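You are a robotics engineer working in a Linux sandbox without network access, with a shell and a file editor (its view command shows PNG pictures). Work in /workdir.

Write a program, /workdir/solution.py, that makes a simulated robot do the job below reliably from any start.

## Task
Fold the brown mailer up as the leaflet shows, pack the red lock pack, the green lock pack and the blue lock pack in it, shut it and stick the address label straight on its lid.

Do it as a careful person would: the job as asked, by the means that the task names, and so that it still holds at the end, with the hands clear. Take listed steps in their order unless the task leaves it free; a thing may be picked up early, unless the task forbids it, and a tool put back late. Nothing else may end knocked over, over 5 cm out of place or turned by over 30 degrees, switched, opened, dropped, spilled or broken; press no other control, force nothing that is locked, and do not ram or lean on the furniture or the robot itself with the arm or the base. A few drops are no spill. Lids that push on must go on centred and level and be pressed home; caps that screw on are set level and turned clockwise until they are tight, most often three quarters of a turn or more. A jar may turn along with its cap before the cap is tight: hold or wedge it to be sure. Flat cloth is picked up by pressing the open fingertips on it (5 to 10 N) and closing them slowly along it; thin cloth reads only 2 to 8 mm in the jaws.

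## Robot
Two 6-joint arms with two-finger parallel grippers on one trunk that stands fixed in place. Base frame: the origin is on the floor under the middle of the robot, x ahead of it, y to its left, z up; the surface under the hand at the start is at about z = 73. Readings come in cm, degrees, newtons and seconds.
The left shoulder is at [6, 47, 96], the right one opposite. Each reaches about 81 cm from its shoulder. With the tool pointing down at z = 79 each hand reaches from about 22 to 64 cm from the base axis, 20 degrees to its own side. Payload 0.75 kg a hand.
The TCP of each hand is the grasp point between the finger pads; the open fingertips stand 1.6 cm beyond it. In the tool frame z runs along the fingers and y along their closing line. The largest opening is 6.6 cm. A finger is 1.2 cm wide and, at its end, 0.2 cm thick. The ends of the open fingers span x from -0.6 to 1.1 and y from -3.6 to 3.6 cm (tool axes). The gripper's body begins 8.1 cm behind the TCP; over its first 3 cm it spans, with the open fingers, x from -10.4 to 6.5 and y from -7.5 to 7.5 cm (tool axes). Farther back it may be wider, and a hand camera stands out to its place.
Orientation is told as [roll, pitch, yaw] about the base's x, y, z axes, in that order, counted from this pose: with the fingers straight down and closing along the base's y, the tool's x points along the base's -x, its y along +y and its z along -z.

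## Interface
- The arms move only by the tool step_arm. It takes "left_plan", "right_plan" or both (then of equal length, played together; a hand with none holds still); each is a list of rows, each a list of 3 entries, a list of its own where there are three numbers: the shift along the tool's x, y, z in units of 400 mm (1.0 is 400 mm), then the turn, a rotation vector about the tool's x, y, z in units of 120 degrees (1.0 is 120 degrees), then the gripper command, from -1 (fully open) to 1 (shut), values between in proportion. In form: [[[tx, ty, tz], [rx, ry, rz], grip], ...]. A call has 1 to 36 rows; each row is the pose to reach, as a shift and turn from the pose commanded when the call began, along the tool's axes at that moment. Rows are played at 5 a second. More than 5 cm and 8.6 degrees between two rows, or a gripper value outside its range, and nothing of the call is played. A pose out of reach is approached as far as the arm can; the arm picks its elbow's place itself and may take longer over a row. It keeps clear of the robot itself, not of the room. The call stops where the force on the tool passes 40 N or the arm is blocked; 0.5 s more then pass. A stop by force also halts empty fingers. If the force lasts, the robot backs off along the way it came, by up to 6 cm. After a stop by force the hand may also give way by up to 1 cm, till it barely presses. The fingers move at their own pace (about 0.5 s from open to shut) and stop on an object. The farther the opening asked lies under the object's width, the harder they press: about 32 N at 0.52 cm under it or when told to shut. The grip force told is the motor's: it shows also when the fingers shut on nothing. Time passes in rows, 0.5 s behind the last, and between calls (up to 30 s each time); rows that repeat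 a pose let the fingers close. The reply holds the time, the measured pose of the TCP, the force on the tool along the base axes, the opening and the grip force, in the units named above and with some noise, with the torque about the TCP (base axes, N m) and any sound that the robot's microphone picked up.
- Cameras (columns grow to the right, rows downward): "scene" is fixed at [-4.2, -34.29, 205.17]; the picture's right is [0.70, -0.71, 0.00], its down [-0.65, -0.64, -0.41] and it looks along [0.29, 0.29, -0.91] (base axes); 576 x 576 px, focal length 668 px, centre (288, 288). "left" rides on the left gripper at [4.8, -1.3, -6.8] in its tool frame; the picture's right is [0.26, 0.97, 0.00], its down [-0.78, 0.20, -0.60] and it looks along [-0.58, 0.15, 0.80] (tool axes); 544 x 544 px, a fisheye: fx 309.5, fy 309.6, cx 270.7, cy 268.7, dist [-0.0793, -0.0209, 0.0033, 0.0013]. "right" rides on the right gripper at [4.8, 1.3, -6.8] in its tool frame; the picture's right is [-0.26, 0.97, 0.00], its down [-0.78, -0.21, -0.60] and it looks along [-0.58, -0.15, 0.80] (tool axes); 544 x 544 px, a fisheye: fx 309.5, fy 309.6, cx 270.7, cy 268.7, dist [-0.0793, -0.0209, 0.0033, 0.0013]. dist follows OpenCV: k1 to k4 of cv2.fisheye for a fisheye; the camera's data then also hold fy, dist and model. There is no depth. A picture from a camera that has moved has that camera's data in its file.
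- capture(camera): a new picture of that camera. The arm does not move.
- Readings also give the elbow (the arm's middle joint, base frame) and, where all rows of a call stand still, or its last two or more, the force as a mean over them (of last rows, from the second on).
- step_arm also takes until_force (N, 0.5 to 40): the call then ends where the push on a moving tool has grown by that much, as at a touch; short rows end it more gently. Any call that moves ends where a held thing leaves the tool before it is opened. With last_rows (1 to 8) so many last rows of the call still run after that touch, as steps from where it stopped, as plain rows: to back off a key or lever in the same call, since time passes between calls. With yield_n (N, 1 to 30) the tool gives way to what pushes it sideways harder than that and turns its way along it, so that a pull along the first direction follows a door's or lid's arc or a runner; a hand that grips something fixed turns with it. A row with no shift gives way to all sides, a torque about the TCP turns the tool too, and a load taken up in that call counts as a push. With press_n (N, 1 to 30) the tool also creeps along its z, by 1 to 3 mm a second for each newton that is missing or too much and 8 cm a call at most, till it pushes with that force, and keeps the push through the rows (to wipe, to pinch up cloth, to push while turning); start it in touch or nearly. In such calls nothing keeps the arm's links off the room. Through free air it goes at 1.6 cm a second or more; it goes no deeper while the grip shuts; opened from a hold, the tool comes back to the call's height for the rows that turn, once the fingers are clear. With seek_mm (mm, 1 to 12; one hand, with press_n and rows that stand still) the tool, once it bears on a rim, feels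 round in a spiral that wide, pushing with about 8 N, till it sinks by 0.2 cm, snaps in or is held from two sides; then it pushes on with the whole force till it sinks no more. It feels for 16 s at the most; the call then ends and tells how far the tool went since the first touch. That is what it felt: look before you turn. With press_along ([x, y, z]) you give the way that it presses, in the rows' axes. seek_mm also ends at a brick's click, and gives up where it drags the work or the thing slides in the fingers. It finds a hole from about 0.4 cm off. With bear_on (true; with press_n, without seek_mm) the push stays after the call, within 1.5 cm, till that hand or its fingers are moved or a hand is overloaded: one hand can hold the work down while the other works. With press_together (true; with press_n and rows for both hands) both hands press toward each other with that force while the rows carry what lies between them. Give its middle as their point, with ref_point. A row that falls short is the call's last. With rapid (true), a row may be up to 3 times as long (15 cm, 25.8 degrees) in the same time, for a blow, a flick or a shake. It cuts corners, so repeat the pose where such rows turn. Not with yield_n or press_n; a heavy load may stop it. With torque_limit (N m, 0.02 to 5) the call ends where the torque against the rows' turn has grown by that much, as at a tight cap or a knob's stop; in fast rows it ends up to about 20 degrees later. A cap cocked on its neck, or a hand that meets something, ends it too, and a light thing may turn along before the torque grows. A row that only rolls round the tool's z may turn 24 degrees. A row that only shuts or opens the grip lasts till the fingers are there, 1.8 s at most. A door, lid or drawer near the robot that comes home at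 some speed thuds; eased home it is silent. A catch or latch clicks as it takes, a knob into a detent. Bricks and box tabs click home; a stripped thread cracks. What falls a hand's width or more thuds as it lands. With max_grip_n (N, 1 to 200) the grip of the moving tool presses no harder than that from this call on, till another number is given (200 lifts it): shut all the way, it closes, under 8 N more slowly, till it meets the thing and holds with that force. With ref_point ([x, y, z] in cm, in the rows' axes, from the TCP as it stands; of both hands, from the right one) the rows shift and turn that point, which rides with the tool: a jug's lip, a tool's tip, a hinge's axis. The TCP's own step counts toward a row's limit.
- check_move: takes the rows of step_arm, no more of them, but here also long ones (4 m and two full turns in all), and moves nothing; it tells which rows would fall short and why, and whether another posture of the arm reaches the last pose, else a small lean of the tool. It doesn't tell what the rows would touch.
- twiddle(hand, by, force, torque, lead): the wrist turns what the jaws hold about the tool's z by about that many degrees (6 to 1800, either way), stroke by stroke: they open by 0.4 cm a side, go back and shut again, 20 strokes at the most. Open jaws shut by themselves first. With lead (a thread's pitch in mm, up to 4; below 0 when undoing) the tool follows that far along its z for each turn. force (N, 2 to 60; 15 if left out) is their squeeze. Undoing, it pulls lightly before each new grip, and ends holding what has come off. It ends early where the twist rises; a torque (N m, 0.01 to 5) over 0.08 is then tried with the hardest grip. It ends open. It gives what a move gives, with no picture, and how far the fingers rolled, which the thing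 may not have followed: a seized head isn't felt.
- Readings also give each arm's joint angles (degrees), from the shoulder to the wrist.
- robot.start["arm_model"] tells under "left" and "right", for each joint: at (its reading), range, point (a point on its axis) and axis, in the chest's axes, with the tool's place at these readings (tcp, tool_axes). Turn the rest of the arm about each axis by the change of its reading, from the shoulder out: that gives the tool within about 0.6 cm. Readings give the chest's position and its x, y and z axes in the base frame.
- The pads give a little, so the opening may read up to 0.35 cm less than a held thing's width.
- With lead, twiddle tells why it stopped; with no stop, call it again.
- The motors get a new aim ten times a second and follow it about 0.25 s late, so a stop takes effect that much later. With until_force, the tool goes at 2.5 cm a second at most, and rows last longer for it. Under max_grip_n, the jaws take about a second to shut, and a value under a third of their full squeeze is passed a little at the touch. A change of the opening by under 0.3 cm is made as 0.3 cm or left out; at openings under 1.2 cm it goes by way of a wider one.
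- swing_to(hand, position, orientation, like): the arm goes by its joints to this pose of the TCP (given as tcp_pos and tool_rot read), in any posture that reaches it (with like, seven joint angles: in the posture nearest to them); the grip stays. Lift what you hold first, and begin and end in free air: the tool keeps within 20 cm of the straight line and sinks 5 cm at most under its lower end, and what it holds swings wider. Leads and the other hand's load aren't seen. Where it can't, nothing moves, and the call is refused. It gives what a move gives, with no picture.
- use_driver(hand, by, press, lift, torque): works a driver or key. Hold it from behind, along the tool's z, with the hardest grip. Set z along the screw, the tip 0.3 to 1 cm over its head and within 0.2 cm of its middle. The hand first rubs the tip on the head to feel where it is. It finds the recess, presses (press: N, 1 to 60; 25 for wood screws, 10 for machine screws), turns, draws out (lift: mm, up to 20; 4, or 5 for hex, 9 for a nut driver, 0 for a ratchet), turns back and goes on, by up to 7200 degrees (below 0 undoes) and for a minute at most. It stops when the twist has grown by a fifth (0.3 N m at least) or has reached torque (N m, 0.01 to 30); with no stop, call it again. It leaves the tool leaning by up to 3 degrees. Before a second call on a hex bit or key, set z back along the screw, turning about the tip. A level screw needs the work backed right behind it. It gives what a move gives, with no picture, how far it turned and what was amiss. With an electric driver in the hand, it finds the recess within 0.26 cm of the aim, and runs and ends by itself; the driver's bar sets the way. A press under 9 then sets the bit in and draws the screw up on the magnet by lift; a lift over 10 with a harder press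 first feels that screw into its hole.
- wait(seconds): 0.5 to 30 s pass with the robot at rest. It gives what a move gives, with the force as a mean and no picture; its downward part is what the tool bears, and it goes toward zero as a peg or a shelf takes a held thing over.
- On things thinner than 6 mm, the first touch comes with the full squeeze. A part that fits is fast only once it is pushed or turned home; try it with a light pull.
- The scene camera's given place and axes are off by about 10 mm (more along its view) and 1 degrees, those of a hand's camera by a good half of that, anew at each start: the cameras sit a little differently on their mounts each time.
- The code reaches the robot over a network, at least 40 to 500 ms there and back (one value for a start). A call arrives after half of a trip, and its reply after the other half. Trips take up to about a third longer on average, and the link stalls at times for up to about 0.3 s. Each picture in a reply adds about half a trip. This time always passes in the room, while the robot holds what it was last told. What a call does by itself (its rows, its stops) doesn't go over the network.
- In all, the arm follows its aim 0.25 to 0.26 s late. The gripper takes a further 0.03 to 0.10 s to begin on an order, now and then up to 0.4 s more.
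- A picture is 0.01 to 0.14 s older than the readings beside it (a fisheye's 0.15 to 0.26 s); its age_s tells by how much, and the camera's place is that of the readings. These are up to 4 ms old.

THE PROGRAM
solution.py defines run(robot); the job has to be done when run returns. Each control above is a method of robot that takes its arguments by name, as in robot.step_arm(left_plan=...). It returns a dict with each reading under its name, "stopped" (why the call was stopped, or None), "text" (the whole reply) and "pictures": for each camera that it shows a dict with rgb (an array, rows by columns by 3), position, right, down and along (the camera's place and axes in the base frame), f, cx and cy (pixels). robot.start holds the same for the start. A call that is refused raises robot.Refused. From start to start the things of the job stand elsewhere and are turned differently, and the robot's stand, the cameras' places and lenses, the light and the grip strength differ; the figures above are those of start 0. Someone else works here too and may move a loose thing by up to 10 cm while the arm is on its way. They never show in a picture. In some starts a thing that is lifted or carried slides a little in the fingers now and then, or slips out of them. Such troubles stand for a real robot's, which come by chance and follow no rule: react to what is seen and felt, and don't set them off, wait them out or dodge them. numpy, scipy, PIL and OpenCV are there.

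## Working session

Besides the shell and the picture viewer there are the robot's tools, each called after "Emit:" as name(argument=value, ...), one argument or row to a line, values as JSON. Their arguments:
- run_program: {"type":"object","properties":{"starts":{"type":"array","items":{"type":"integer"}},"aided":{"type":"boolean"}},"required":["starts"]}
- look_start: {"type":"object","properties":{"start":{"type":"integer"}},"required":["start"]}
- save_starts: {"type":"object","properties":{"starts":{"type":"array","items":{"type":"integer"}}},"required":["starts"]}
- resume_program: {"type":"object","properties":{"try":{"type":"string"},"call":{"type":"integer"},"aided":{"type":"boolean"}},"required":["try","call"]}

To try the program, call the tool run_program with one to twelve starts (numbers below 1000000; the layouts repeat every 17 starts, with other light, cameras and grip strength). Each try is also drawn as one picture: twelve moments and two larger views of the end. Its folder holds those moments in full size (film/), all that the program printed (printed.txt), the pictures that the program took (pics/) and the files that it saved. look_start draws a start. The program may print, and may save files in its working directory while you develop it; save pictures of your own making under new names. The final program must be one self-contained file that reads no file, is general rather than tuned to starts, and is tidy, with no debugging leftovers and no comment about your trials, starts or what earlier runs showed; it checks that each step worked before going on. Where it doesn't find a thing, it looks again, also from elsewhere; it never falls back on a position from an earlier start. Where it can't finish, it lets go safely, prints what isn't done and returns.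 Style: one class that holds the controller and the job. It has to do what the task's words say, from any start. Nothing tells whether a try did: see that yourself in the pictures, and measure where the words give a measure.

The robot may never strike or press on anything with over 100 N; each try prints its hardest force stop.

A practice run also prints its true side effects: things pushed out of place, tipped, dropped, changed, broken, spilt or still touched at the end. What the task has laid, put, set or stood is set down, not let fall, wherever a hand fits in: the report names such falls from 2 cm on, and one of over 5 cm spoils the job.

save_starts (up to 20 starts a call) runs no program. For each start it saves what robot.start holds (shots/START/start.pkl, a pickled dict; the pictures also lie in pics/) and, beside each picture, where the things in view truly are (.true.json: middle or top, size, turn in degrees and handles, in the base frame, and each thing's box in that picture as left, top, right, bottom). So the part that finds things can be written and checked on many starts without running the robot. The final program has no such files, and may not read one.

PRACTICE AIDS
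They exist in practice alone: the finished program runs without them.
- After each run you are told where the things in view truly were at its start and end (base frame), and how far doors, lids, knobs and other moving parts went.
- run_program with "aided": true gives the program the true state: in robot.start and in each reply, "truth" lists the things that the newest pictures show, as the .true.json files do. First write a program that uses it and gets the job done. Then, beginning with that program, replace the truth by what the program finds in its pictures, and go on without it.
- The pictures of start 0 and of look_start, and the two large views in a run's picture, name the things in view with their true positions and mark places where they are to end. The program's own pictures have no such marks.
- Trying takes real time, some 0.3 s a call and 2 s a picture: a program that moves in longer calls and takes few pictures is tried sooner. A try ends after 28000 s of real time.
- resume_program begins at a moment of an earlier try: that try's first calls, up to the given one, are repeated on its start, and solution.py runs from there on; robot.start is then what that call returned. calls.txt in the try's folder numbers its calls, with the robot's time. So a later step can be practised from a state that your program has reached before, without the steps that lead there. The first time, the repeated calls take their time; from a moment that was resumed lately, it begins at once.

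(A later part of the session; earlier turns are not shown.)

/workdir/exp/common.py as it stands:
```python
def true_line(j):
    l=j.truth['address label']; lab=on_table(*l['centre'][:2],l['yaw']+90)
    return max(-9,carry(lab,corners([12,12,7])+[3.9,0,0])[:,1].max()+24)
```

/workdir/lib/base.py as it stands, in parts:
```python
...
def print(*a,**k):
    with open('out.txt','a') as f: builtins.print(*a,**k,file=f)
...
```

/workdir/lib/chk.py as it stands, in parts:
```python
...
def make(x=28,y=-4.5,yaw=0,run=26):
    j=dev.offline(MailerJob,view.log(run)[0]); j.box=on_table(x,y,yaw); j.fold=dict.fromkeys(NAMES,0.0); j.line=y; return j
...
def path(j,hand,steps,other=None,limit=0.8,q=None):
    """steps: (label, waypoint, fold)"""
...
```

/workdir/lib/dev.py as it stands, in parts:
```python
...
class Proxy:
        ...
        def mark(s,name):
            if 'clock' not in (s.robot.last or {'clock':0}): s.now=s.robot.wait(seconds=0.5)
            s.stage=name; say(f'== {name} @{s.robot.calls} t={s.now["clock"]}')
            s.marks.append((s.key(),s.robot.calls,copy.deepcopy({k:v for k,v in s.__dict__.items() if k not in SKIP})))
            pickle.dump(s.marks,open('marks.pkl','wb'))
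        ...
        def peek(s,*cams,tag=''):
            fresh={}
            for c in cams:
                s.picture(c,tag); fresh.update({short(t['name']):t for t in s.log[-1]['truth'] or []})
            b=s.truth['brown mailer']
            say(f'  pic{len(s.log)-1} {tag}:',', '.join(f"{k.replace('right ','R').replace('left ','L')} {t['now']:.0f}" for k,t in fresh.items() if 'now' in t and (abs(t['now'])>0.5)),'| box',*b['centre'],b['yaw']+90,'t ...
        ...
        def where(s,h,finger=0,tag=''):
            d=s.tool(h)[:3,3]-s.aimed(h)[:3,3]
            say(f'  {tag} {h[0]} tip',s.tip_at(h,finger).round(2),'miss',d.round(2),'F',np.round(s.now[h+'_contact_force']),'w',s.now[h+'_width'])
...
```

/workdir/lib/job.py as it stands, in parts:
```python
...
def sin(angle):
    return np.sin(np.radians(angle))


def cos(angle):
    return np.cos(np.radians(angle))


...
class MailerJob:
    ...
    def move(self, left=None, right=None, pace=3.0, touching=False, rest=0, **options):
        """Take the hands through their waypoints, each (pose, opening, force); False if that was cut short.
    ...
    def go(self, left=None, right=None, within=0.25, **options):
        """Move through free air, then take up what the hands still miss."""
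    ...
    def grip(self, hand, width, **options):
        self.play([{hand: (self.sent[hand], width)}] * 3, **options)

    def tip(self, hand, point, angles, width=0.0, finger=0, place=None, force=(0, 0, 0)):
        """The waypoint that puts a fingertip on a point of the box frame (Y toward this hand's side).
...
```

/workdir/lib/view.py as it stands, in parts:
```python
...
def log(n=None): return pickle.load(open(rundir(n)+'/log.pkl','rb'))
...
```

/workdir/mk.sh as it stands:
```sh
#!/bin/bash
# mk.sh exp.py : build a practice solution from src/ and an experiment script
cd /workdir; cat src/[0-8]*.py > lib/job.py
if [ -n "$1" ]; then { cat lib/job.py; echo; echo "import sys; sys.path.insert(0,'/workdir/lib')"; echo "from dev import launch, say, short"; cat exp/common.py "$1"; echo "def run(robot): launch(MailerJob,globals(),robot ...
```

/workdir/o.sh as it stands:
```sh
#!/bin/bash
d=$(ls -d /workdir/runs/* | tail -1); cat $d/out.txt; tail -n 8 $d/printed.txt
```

```bash
cd /workdir && ./o.sh; python3 lib/view.py - "range(len(L))" 5 300
```

```text
resumed 0.02 060_start4 upright
  pic0 : Linner 118, Louter 90, Ltop 51, Lfront ear 90, Lback ear 90, front 82, back 91, Lwing 8, lid -31, Rwing 6, Rinner 24, Rfront ear -20, Rback ear -42 | box 38.7 3.6 73.3 0.0 tilt 1
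   r tip [-2.99  4.58  0.22] miss [-0.62 -0.08 -0.06] F [-11. -12.  19.] w 3.2
   r tip [-6.38  4.67  0.42] miss [-0.62 -0.08 -0.06] F [-11. -12.  19.] w 3.2
  pic1 : Linner 119, Louter 90, Ltop 49, Lfront ear 90, front 89, Rfront ear -16, back 90, Rtop 1, Lwing 8, Rback ear -42, Rinner 24, lid -31 | box 38.4 3.8 73.1 -2.0 tilt 0
== held @293 t=666.2
   l tip [-0.06  8.75  2.8 ] miss [0.24 0.65 0.01] F [ 3. -0. -0.] w 0.82
  pic2 : Linner 122, Louter 90, Ltop 58, Lfront ear 90, Lback ear 90, front 89, Rfront ear -16, Rtop 1, back 90, Lwing 8, Rback ear -42, Rinner 24 | box 38.6 3.8 73.1 -2.0 tilt 0
  pic3 : Ltop 51, Linner 124, Louter 90, Lfront ear 90, Lback ear 90, front 89, Rfront ear -16, Rtop 1, back 90, Lwing 8, Rback ear -42, Rinner 24 | box 38.6 3.9 73.1 -1.0 tilt 0
  8 l tip [-0.01  8.76  1.86] miss [ 0.29  0.77 -0.13] F [-7. 12. 14.] w 0.99
  pic4 : Linner 120, Louter 90, Lfront ear 90, Ltop 59, front 89, Rfront ear -16, Rtop 1, back 90, Lwing 8, Rback ear -42, Rinner 24, lid -31 | box 38.7 3.9 73.1 -2.0 tilt 0
  pic5 : Ltop 51, Linner 124, Louter 90, Lfront ear 90, Lback ear 90, front 89, Rfront ear -16, Rtop 1, Lwing 8, back 90, Rback ear -42, Rinner 24 | box 38.7 3.9 73.1 -2.0 tilt 0
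  14 l tip [-0.04  8.85  1.59] miss [ 0.28  0.83 -0.4 ] F [-6. 11. 23.] w 0.92
  pic6 : Louter 90, Linner 119, Lfront ear 90, Ltop 60, front 89, Rfront ear -16, Rtop 1, back 90, Lwing 8, Rback ear -42, Rinner 24, lid -31 | box 38.7 3.9 73.1 -2.0 tilt 0
   !311 [690.3] stopped in row 2 (left hand): the held thing left the tool; the commanded pose is now the measured one
  pic7 : Ltop 54, Linner 123, Louter 90, Lfront ear 90, front 89, Rfront ear -16, Rtop 1, back 90, Lwing 8, Rback ear -42, Rinner 24, lid -31 | box 39.0 3.8 73.1 -2.0 tilt 0
   !314 [694.2] stopped in row 6 (left hand): the force on the tool passed its limit at 40 N (the readings are from after the stop); the commanded pose is now the measured one
  20 l tip [-0.1   8.79  3.  ] miss [0. 0. 0.] F [ 2. -1. -1.] w 0.85
  pic8 : Linner 120, Louter 90, Ltop 60, Lfront ear 90, Lback ear 90, front 89, Rfront ear -16, Rtop 1, back 90, Lwing 8, Rback ear -42, Rinner 24 | box 39.0 3.8 73.1 -2.0 tilt 0
end @316 t=696.3
```

View /workdir/tmp/a.png

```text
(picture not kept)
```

```bash
cd /workdir && python3 - <<'E'
import sys; sys.path.insert(0,'/workdir/lib')
import view, dev
for r in (58,60,61):
    L=view.log(r)
    print(r,[(i,e['now']['left_width'],e['now']['left_grasp_force']) for i,e in enumerate(L)])
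L=view.log(61)
for t in L[-1]['truth']:
    if any(k in t['name'] for k in ('left inner','left outer','left wall top','left back ear')) or t['name']=='brown mailer': print(t)
print([k for k in L[-1]['now']])
E
ls runs/061_start4; tail -5 runs/061_start4/calls.txt
```

```text
58 [(0, 4.93, 1.2), (1, 6.36, 0.4), (2, 6.36, 0.4), (3, 0.0, 25.9), (4, 0.0, 25.9), (5, 6.6, 0.0), (6, 6.19, 0.0), (7, 4.35, 0.0), (8, 3.91, 2.8), (9, 3.43, 21.3), (10, 1.36, 17.1), (11, 0.82, 23.5), (12, 0.82, 23.5), (13, 0.82, 23.5)]
60 [(0, 1.26, 1.0), (1, 1.26, 2.1), (2, 1.36, 5.1), (3, 1.36, 5.6), (4, 1.29, 2.8), (5, 0.82, 25.2), (6, 0.82, 24.9), (7, 1.5, 1.2), (8, 2.99, 0.1), (9, 6.6, 0.1), (10, 6.6, 0.1), (11, 6.6, 0.1)]
61 [(0, 1.56, 0.7), (1, 1.6, 1.7), (2, 0.82, 24.3), (3, 1.02, 10.2), (4, 0.99, 8.5), (5, 0.99, 12.6), (6, 0.92, 14.1), (7, 0.92, 18.1), (8, 0.85, 20.1)]
{'name': 'brown mailer', 'centre': [39.0, 3.8, 73.1], 'size': [18.6, 11.8, 0.3], 'yaw': -92.0, 'tilt': 0, 'foot_top_z': [73.0, 73.3]}
{'name': 'brown mailer left inner wall', 'centre': [39.3, 12.5, 76.7], 'handles': [[39.3, 12.5, 74.4]], 'moves': 'turns', 'axis': [1.0, -0.04, 0.0], 'pivot': [39.3, 12.5, 79.8], 'now': 119.6, 'shut_open': [90.0, 0.0]}
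{'name': 'brown mailer left outer wall', 'centre': [39.4, 13.1, 76.3], 'moves': 'turns', 'axis': [1.0, -0.04, 0.0], 'pivot': [39.4, 13.2, 73.2], 'now': 90.4, 'shut_open': [90.0, 0.0]}
{'name': 'brown mailer left wall top', 'centre': [39.3, 12.8, 79.6], 'moves': 'turns', 'axis': [1.0, -0.04, 0.0], 'pivot': [39.4, 13.1, 79.5], 'now': 60.0, 'shut_open': [90.0, 0.0]}
{'name': 'brown mailer left back ear', 'centre': [42.6, 12.7, 76.1], 'handles': [[40.5, 12.8, 75.7]], 'moves': 'turns', 'axis': [-0.01, 0.0, 1.0], 'pivot': [45.2, 12.6, 76.4], 'now': 90.0, 'shut_open': [90.0, 0.0]}
['stopped', 'clock', 'left_tcp_pos', 'left_tool_rot', 'left_contact_force', 'left_torque', 'left_width', 'left_grasp_force', 'left_joint angles', 'left_elbow', 'right_tcp_pos', 'right_tool_rot', 'right_contact_force', 'right_torque', 'right_width', 'right_grasp_force', 'right_joint angles', 'right_elbow', "left joints allow a turn about the tool's z of", 'chest position', 'chest axes', 'stops so far', 'stopped in row 6 (left hand)']
calls.txt
film
film.png
log.pkl
marks.pkl
out.txt
pics
printed.txt
solution.py
trace.pkl
312 691.9 s step_arm
313 692.2 s capture
314 694.2 s step_arm
315 694.5 s capture
316 696.3 s step_arm
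```

View /workdir/tmp/leaf.png

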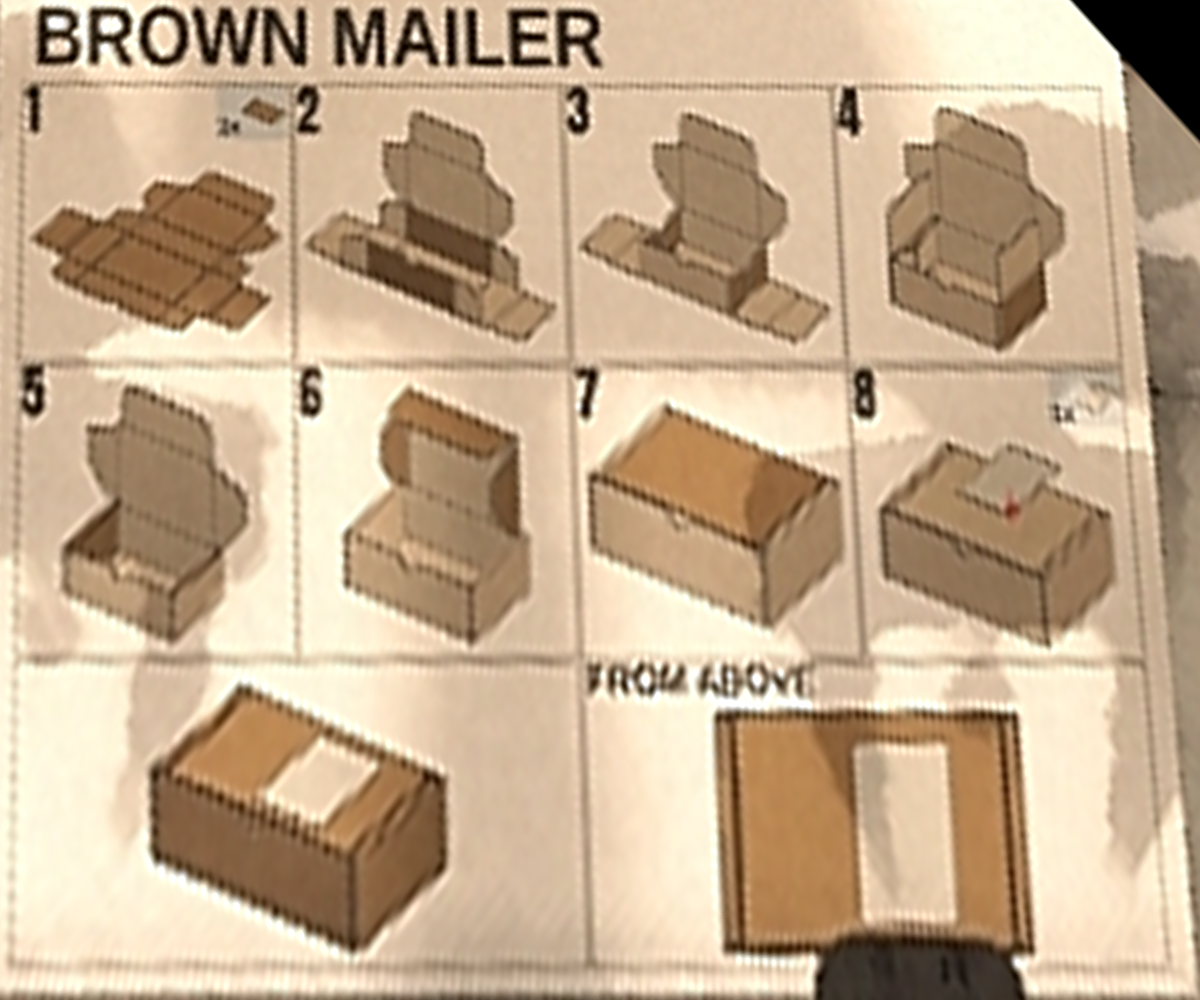

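```bash
cd /workdir
cat > exp/side.py <<'E'
def side_path():
    """(y, z, lean, width, finger)"""
    A=[(24,5,52,6.6,-1),(24,0.75,52,6.6,-1),(17.6,0.6,52,6.6,-1)]
    B=[(9.33+8.15*cos(a),0.15+8.15*sin(a),np.interp(a,[10,90],[52,30]),6.6,-1) for a in (12,24,38,52,66,80,93)]
    C=[(8.0,7.7,30,6.6,-1),(7.4,7.2,28,6,-1),(6.9,6.9,25,4,-1)]
    D=[(6.9,6.9,5,2,-1),(4.8,6.8,-8,2,1),(4.8,6.8,-8,5.4,1)]
    E=[(5.1,5.3,-3,4.6,1),(5.9,3.5,0,3.5,1),(7.1,2.4,0,2.3,1),(8.4,2.0,0,1,1)]
    return A,B,C,D,E
def CL(j,h,y,z,lean,w,f,F=(0,0,0)): return j.tip(h,[-0.8,y,z],[lean,-10,0],w,f,force=F)
def straddle(j,o):
    def S(z,w,F=0): return j.tip(o,[-2.3,4.5,z],[15,3,-90],w,1,force=(0,0,-F))
    j.go(**{o:[S(12,6.2),S(1.5,6.2)]})
    j.move(**{o:[S(0.3,6.2),S(0.3,6.2,14),S(0.3,3.5,14)]},pace=0.5,touching=True,rest=3); j.where(o,1)
E
cat > tmp/p11.py <<'E'
import sys; sys.path.insert(0,'/workdir/lib')
from chk import *
exec(open('/workdir/exp/side.py').read())
j=make(38.5,2.5)
j.fold.update({'front':89,'back':90,'lid':-30,'left wing':8,'left front ear':85,'right front ear':73,'left back ear':85,'right back ear':73,'right inner':22})
h='left';o='right'
O=j.tip(o,[-2.3,4.5,0.3],[15,3,-90],3.5,1)
import chk
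old=chk.clear
chk.clear=lambda *a,**k:{n:v for n,v in old(*a,**k).items() if not n.endswith(('Linner','Louter','Ltop','base'))}
path(j,o,[('O',O,{})])
path(j,h,[(f'{p[0]:.0f},{p[1]:.0f}',CL(j,h,*p),{}) for P in side_path() for p in P[::2]+P[-1:]*(len(P)%2==0)],O,limit=1.2)
E
python3 tmp/p11.py
```

```text
       O reach 0.0 q [ 53  45  83  17  42 131] table 6.1 plat 9.3 xmax 43  {'s+:Rfront ear': 0.8, 'f-:front': -0.2, 'f-:Rfront ear': -0.0, 's-:front': -0.1, 's-:Rfront ear': 0.1}
    24,5 reach 0.0 q [ 12  23 134  95  47 -68] table 6.8 plat 11.3 xmax 48 hands 19.6 {}
    18,1 reach 0.0 q [ 23  33 129 112  44 -76] table 2.4 plat 11.3 xmax 48 hands 12.3 {}
    17,2 reach 0.0 q [ 24  30 129 110  42 -73] table 3.7 plat 11.3 xmax 48 hands 12.3 {}
    16,5 reach 0.0 q [ 30  23 126  96  31 -53] table 7.8 plat 11.3 xmax 48 hands 10.9 {}
    13,8 reach 0.0 q [ 38  20 119  67  23 -18] table 11.1 plat 11.3 xmax 48 hands 7.7 {}
     9,8 reach 0.0 q [ 45  23 109  35  24  18] table 12.5 plat 11.3 xmax 48 hands 3.7 {}
     8,8 reach 0.0 q [ 46  25 107  34  23  19] table 11.9 plat 11.3 xmax 48 hands 2.7 {}
     7,7 reach 0.0 q [ 47  27 104  22  25  31] table 11.5 plat 11.3 xmax 48 hands 3.0 {}
     7,7 reach 0.0 q [53 33 90 -7 47 57] table 13.0 plat 11.3 xmax 48 hands 2.6 {}
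     5,7 reach 0.0 q [ 55  37  83 -15  61  61] table 12.7 plat 11.3 xmax 48 hands 1.1 {}
     5,5 reach 0.0 q [ 53  36  88 -12  53  60] table 11.5 plat 11.3 xmax 48 hands 1.0 {'f+:Lfront ear': 0.2, 'f+:Lback ear': 0.9}
     7,2 reach 0.0 q [ 52  38  93 -11  44  60] table 8.8 plat 11.3 xmax 48 hands 1.6 {'f+:Lfront ear': -0.1, 'f+:Lback ear': 0.4, 'd405:lid': 1.0, 'd405:Lwing': 0.7}
     8,2 reach 0.0 q [ 52  37  94 -12  43  60] table 8.4 plat 11.3 xmax 48 hands 2.1 {'f+:Lfront ear': -0.1, 'f+:Lback ear': 0.4, 'f-:Lfront ear': 0.7, 'f-:Lback ear': 0.8, 'd405:lid': 0.8, 'd405:Lwing': 0.5}
```

```bash
cd /workdir && sed -i 's/\[lean,-10,0\]/[lean,np.interp(lean,[0,25],[-14,-8]),0]/; s/\[-2.3,4.5,z\],\[15,3,-90\]/[-2.3,5,z],[19,3,-90]/' exp/side.py && cat exp/side.py > exp/e31.py && cat >> exp/e31.py <<'E'
def script(j):
    h='left'; o='right'; A,B,C,D,E=side_path()
    def run(P,each=False,pace=1):
        for Q in ([[p] for p in P] if each else [P]):
            j.move(**{h:[CL(j,h,*p) for p in Q]},pace=pace,touching=True,rest=1); j.where(h,Q[-1][-1],np.round(Q[-1][:2],1)); j.peek(h)
    if j.stage=='left ears':
        straddle(j,o)
        j.go(**{h:[CL(j,h,*p) for p in A[:2]]}); run(A[2:]); run(B[:2]); run(B[2:4]); run(B[4:]); j.mark('up')
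    run(C,True); run(D,True); run(E,True)
    j.grip(h,0.3); j.where(h,1); j.peek(h); j.mark('pinched')
    j.grip(h,3); j.peek(h)
E
./mk.sh exp/e31.py
```

```text
(no output)
```

Emit:
resume_program(
  try="056_start4",
  call=240,
  aided=true,
)

```text
start 4: the program ran to its end; ended at 629 s after 39 calls; force stops 1, the hardest at 51 N; side effects: order box right front ear is still touched; order box left inner is still touched; picture: runs/062_start4/film.png
truly, at the start (base frame, cm): brown mailer middle [28.7, -3.6, 73.1], turned -103.0 degrees; red lock pack middle [26.3, 26.7, 74.0], turned -96.0 degrees; brown mailer inside top [29.1, -3.6, 73.3], turned -103.0 degrees; green lock pack middle [37.5, 25.1, 74.0], turned 89.0 degrees; blue lock pack middle [45.9, 14.7, 74.0], turned -88.0 degrees; address label middle [49.5, -35.0, 80.5], turned -111.0 degrees; brown mailer left inner wall middle [33.1, 15.4, 73.1], turned to 0.0 degrees (shut 90.0, open 0.0); brown mailer left wall top middle [32.3, 12.0, 73.1], turned to 0.0 degrees (shut 90.0, open 0.0); brown mailer left back ear middle [40.0, 5.7, 73.1], turned to 0.0 degrees (shut 90.0, open 0.0); brown mailer left outer wall middle [31.5, 8.6, 73.1], turned to -0.0 degrees (shut 90.0, open 0.0); brown mailer right back ear middle [34.7, -16.9, 73.1], turned to 0.0 degrees (shut 90.0, open 0.0); brown mailer left lid wing middle [48.6, 2.6, 73.1], turned to 0.0 degrees (shut 90.0, open 0.0); brown mailer right outer wall middle [25.8, -15.7, 73.1], turned to -0.0 degrees (shut 90.0, open 0.0); brown mailer right wall top middle [25.0, -19.1, 73.1], turned to 0.0 degrees (shut 90.0, open 0.0); brown mailer back wall middle [37.5, -5.6, 73.1], turned to -0.0 degrees (shut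 90.0, open 0.0); brown mailer right inner wall middle [24.3, -22.5, 73.1], turned to 0.0 degrees (shut 90.0, open 0.0)
truly, at the end (base frame, cm): brown mailer middle [38.9, 7.8, 73.1], turned -89.0 degrees; brown mailer inside top [39.3, 7.8, 73.3], turned -89.0 degrees; address label middle [49.5, -35.0, 80.5], turned -111.0 degrees; brown mailer right front ear middle [32.7, -3.9, 76.2], turned to -10.8 degrees (shut 90.0, open 0.0); brown mailer left inner wall middle [38.8, 14.7, 76.9], turned to 46.3 degrees (shut 90.0, open 0.0); brown mailer right outer wall middle [39.1, -4.7, 73.1], turned to -0.0 degrees (shut 90.0, open 0.0); brown mailer front wall middle [33.1, 7.7, 76.3], turned to 91.0 degrees (shut 90.0, open 0.0); brown mailer left outer wall middle [38.8, 17.2, 76.3], turned to 88.7 degrees (shut 90.0, open 0.0); brown mailer left wall top middle [38.8, 16.9, 79.4], turned to 97.5 degrees (shut 90.0, open 0.0); brown mailer right wall top middle [39.1, -8.2, 73.2], turned to 0.7 degrees (shut 90.0, open 0.0); brown mailer back wall middle [45.0, 7.8, 76.3], turned to 87.3 degrees (shut 90.0, open 0.0); brown mailer right inner wall middle [39.2, -11.4, 74.4], turned to 23.8 degrees (shut 90.0, open 0.0); brown mailer right back ear middle [46.9, -3.1, 76.1], turned to -42.2 degrees (shut 90.0, open 0.0); brown mailer lid middle [48.4, 7.9, 84.2], turned to -31.9 degrees (shut 90.0, open 0.0); brown mailer left lid wing middle [48.0, 18.4, 84.4], turned to 8.1 degrees (shut 90.0, open 0.0); brown mailer right lid wing middle [48.5, -2.6, 84.2], turned to 0.1 degrees (shut 90.0, open 0.0)
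truly, parts that move: brown mailer left inner wall turns from 90 (shut) to 0 (open) degrees: 0 at the start, 0 to 52.5 on the way, 46.3 at the end; brown mailer left wall top turns from 90 (shut) to 0 (open) degrees: 0 at the start, -0.2 to 100 on the way, 97.5 at the end; brown mailer left back ear turns from 90 (shut) to 0 (open) degrees: 0 at the start, 0 to 121.3 on the way, 89.4 at the end; brown mailer left outer wall turns from 90 (shut) to 0 (open) degrees: -0 at the start, -0 to 90.5 on the way, 88.7 at the end; brown mailer right back ear turns from 90 (shut) to 0 (open) degrees: 0 at the start, -42.6 to 0 on the way, -42.2 at the end; brown mailer left lid wing turns from 90 (shut) to 0 (open) degrees: 0 at the start, 0 to 8.1 on the way, 8.1 at the end; brown mailer right outer wall turns from 90 (shut) to 0 (open) degrees: -0 at the start, -0 to 0.1 on the way, -0 at the end; brown mailer right wall top turns from 90 (shut) to 0 (open) degrees: 0 at the start, 0 to 1 on the way, 0.7 at the end
```

```bash
cd /workdir && ./o.sh | sed -E 's/, (Rfront ear|Rback ear|Rtop|Rinner|Lwing|lid) -?[0-9]+//g'; python3 lib/view.py - "range(len(L))" 6 260
```

```text
resumed 0.03 056_start4 left ears
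   r tip [-2.67  4.92  0.27] miss [-0.36  0.07 -0.02] F [-10. -12.  21.] w 3.5
  [17.6  0.6] l tip [-0.75 17.74  0.45] miss [ 0.06  0.15 -0.15] F [-5.  4.  4.] w 6.6
  pic0 : Linner 22, Ltop 2, Louter 2, front 92, Lfront ear 73, Lback ear 75, back 88 | box 38.3 2.7 73.1 1.0 tilt 0
  [16.8  3.5] l tip [-0.75 17.    3.17] miss [ 0.03  0.21 -0.3 ] F [ -0.   2. -10.] w 6.6
  pic1 : Linner 23, Ltop 5, front 88, Louter 17, Lfront ear 74, Lback ear 75, back 88 | box 38.3 2.7 73.1 1.0 tilt 0
  [14.3  6.6] l tip [-0.64 14.8   6.28] miss [ 0.17  0.42 -0.3 ] F [ 0.  2. -7.] w 6.6
  pic2 : Linner 25, Ltop 6, front 88, Louter 43, Lfront ear 84, Lback ear 79 | box 38.4 2.8 73.1 0.0 tilt 0
  [8.9 8.3] l tip [-0.62  9.33  7.99] miss [ 0.18  0.39 -0.32] F [-3.  6.  2.] w 6.6
  pic3 : Linner 23, Ltop 4, front 91, Louter 87, Lfront ear 89, Lback ear 89, back 82 | box 38.4 2.8 73.1 0.0 tilt 0
== up @254 t=604.5
  [8.  7.7] l tip [-0.59  8.31  7.63] miss [ 0.21  0.29 -0.09] F [-4.  6.  8.] w 6.6
  pic4 : Linner 35, Ltop 16, front 91, Louter 90, Lfront ear 90, Lback ear 90 | box 38.4 2.8 73.1 0.0 tilt 0
  [7.4 7.2] l tip [-0.5   7.72  7.26] miss [0.27 0.31 0.05] F [-7.  8.  7.] w 5.98
  pic5 : Linner 38, Ltop 36, front 91, Louter 90, Lfront ear 90, Lback ear 90, back 82 | box 38.5 2.7 73.1 0.0 tilt 0
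  [6.9 6.9] l tip [-0.43  6.85  7.1 ] miss [ 0.34 -0.    0.2 ] F [-4.  6.  5.] w 3.94
  pic6 : Linner 40, Ltop 43, front 92, Louter 90, Lfront ear 90, Lback ear 90, back 82 | box 38.5 2.7 73.1 0.0 tilt 0
  [6.9 6.9] l tip [-0.34  7.    6.98] miss [0.44 0.12 0.07] F [-4.  6.  5.] w 1.97
  pic7 : Linner 39, Ltop 51, front 92, Louter 86, Lfront ear 89, Lback ear 89, back 82 | box 38.5 2.8 73.1 0.0 tilt 0
  [4.8 6.8] l tip [-0.54  5.01  6.72] miss [ 0.25  0.18 -0.07] F [-4.  8.  3.] w 1.97
  pic8 : Linner 40, Ltop 57, front 92, Louter 85, Lfront ear 89, Lback ear 88, back 82 | box 38.5 2.8 73.1 0.0 tilt 0
  [4.8 6.8] l tip [-0.74  4.97  6.76] miss [ 0.05  0.16 -0.02] F [  8. -11.  -3.] w 5.41
  pic9 : Linner 40, Ltop 63, front 92, Louter 77, Lfront ear 89, Lback ear 87, back 82 | box 38.5 2.8 73.1 0.0 tilt 0
  [5.1 5.3] l tip [-0.76  4.79  6.38] miss [ 0.04 -0.28  1.07] F [ 2. -6.  8.] w 4.62
  pic10 : Linner 27, Ltop 78, Lfront ear 89, Louter 78, front 92, Lback ear 95, back 82 | box 38.5 2.8 73.1 0.0 tilt 0
   !269 [619.0] stopped in row 3 (left hand): the force on the tool passed its limit at 51 N (the readings are from after the stop); the commanded pose is now the measured one
  [5.9 3.5] l tip [-0.86  4.48  6.48] miss [0. 0. 0.] F [-2.  2.  5.] w 3.5
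  pic11 : Linner 10, Ltop 88, Louter 90, front 91, Lfront ear 90, Lback ear 121, back 88 | box 38.5 2.8 73.1 0.0 tilt 0
  [7.1 2.4] l tip [-1.    4.89  3.99] miss [-0.18 -2.22  1.53] F [ 1. -9. 17.] w 2.14
  pic12 : Linner 52, Ltop 100, Louter 90, Lfront ear 90, Lback ear 90, front 91, back 88 | box 38.5 2.8 73.2 0.0 tilt 0
  [8.4 2. ] l tip [-0.69  8.07  2.12] miss [ 0.12 -0.29  0.12] F [ 4. -7. -1.] w 1.05
  pic13 : Linner 50, Lfront ear 90, Louter 89, Ltop 98, Lback ear 89, front 91, back 88 | box 38.8 6.3 73.1 0.0 tilt 0
   l tip [-0.66  8.48  2.13] miss [ 0.14 -0.27  0.13] F [ 4. -4. -1.] w 0.27
  pic14 : Linner 46, Lfront ear 90, Louter 89, Ltop 97, Lback ear 89, front 91, back 88 | box 38.9 6.4 73.1 0.0 tilt 0
== pinched @277 t=626.9
  pic15 : Rfront ear -11, Linner 46, Lfront ear 90, front 91, Louter 89, Ltop 98, Lback ear 89, back 87 | box 38.9 7.8 73.1 1.0 tilt 0
end @279 t=628.4
```

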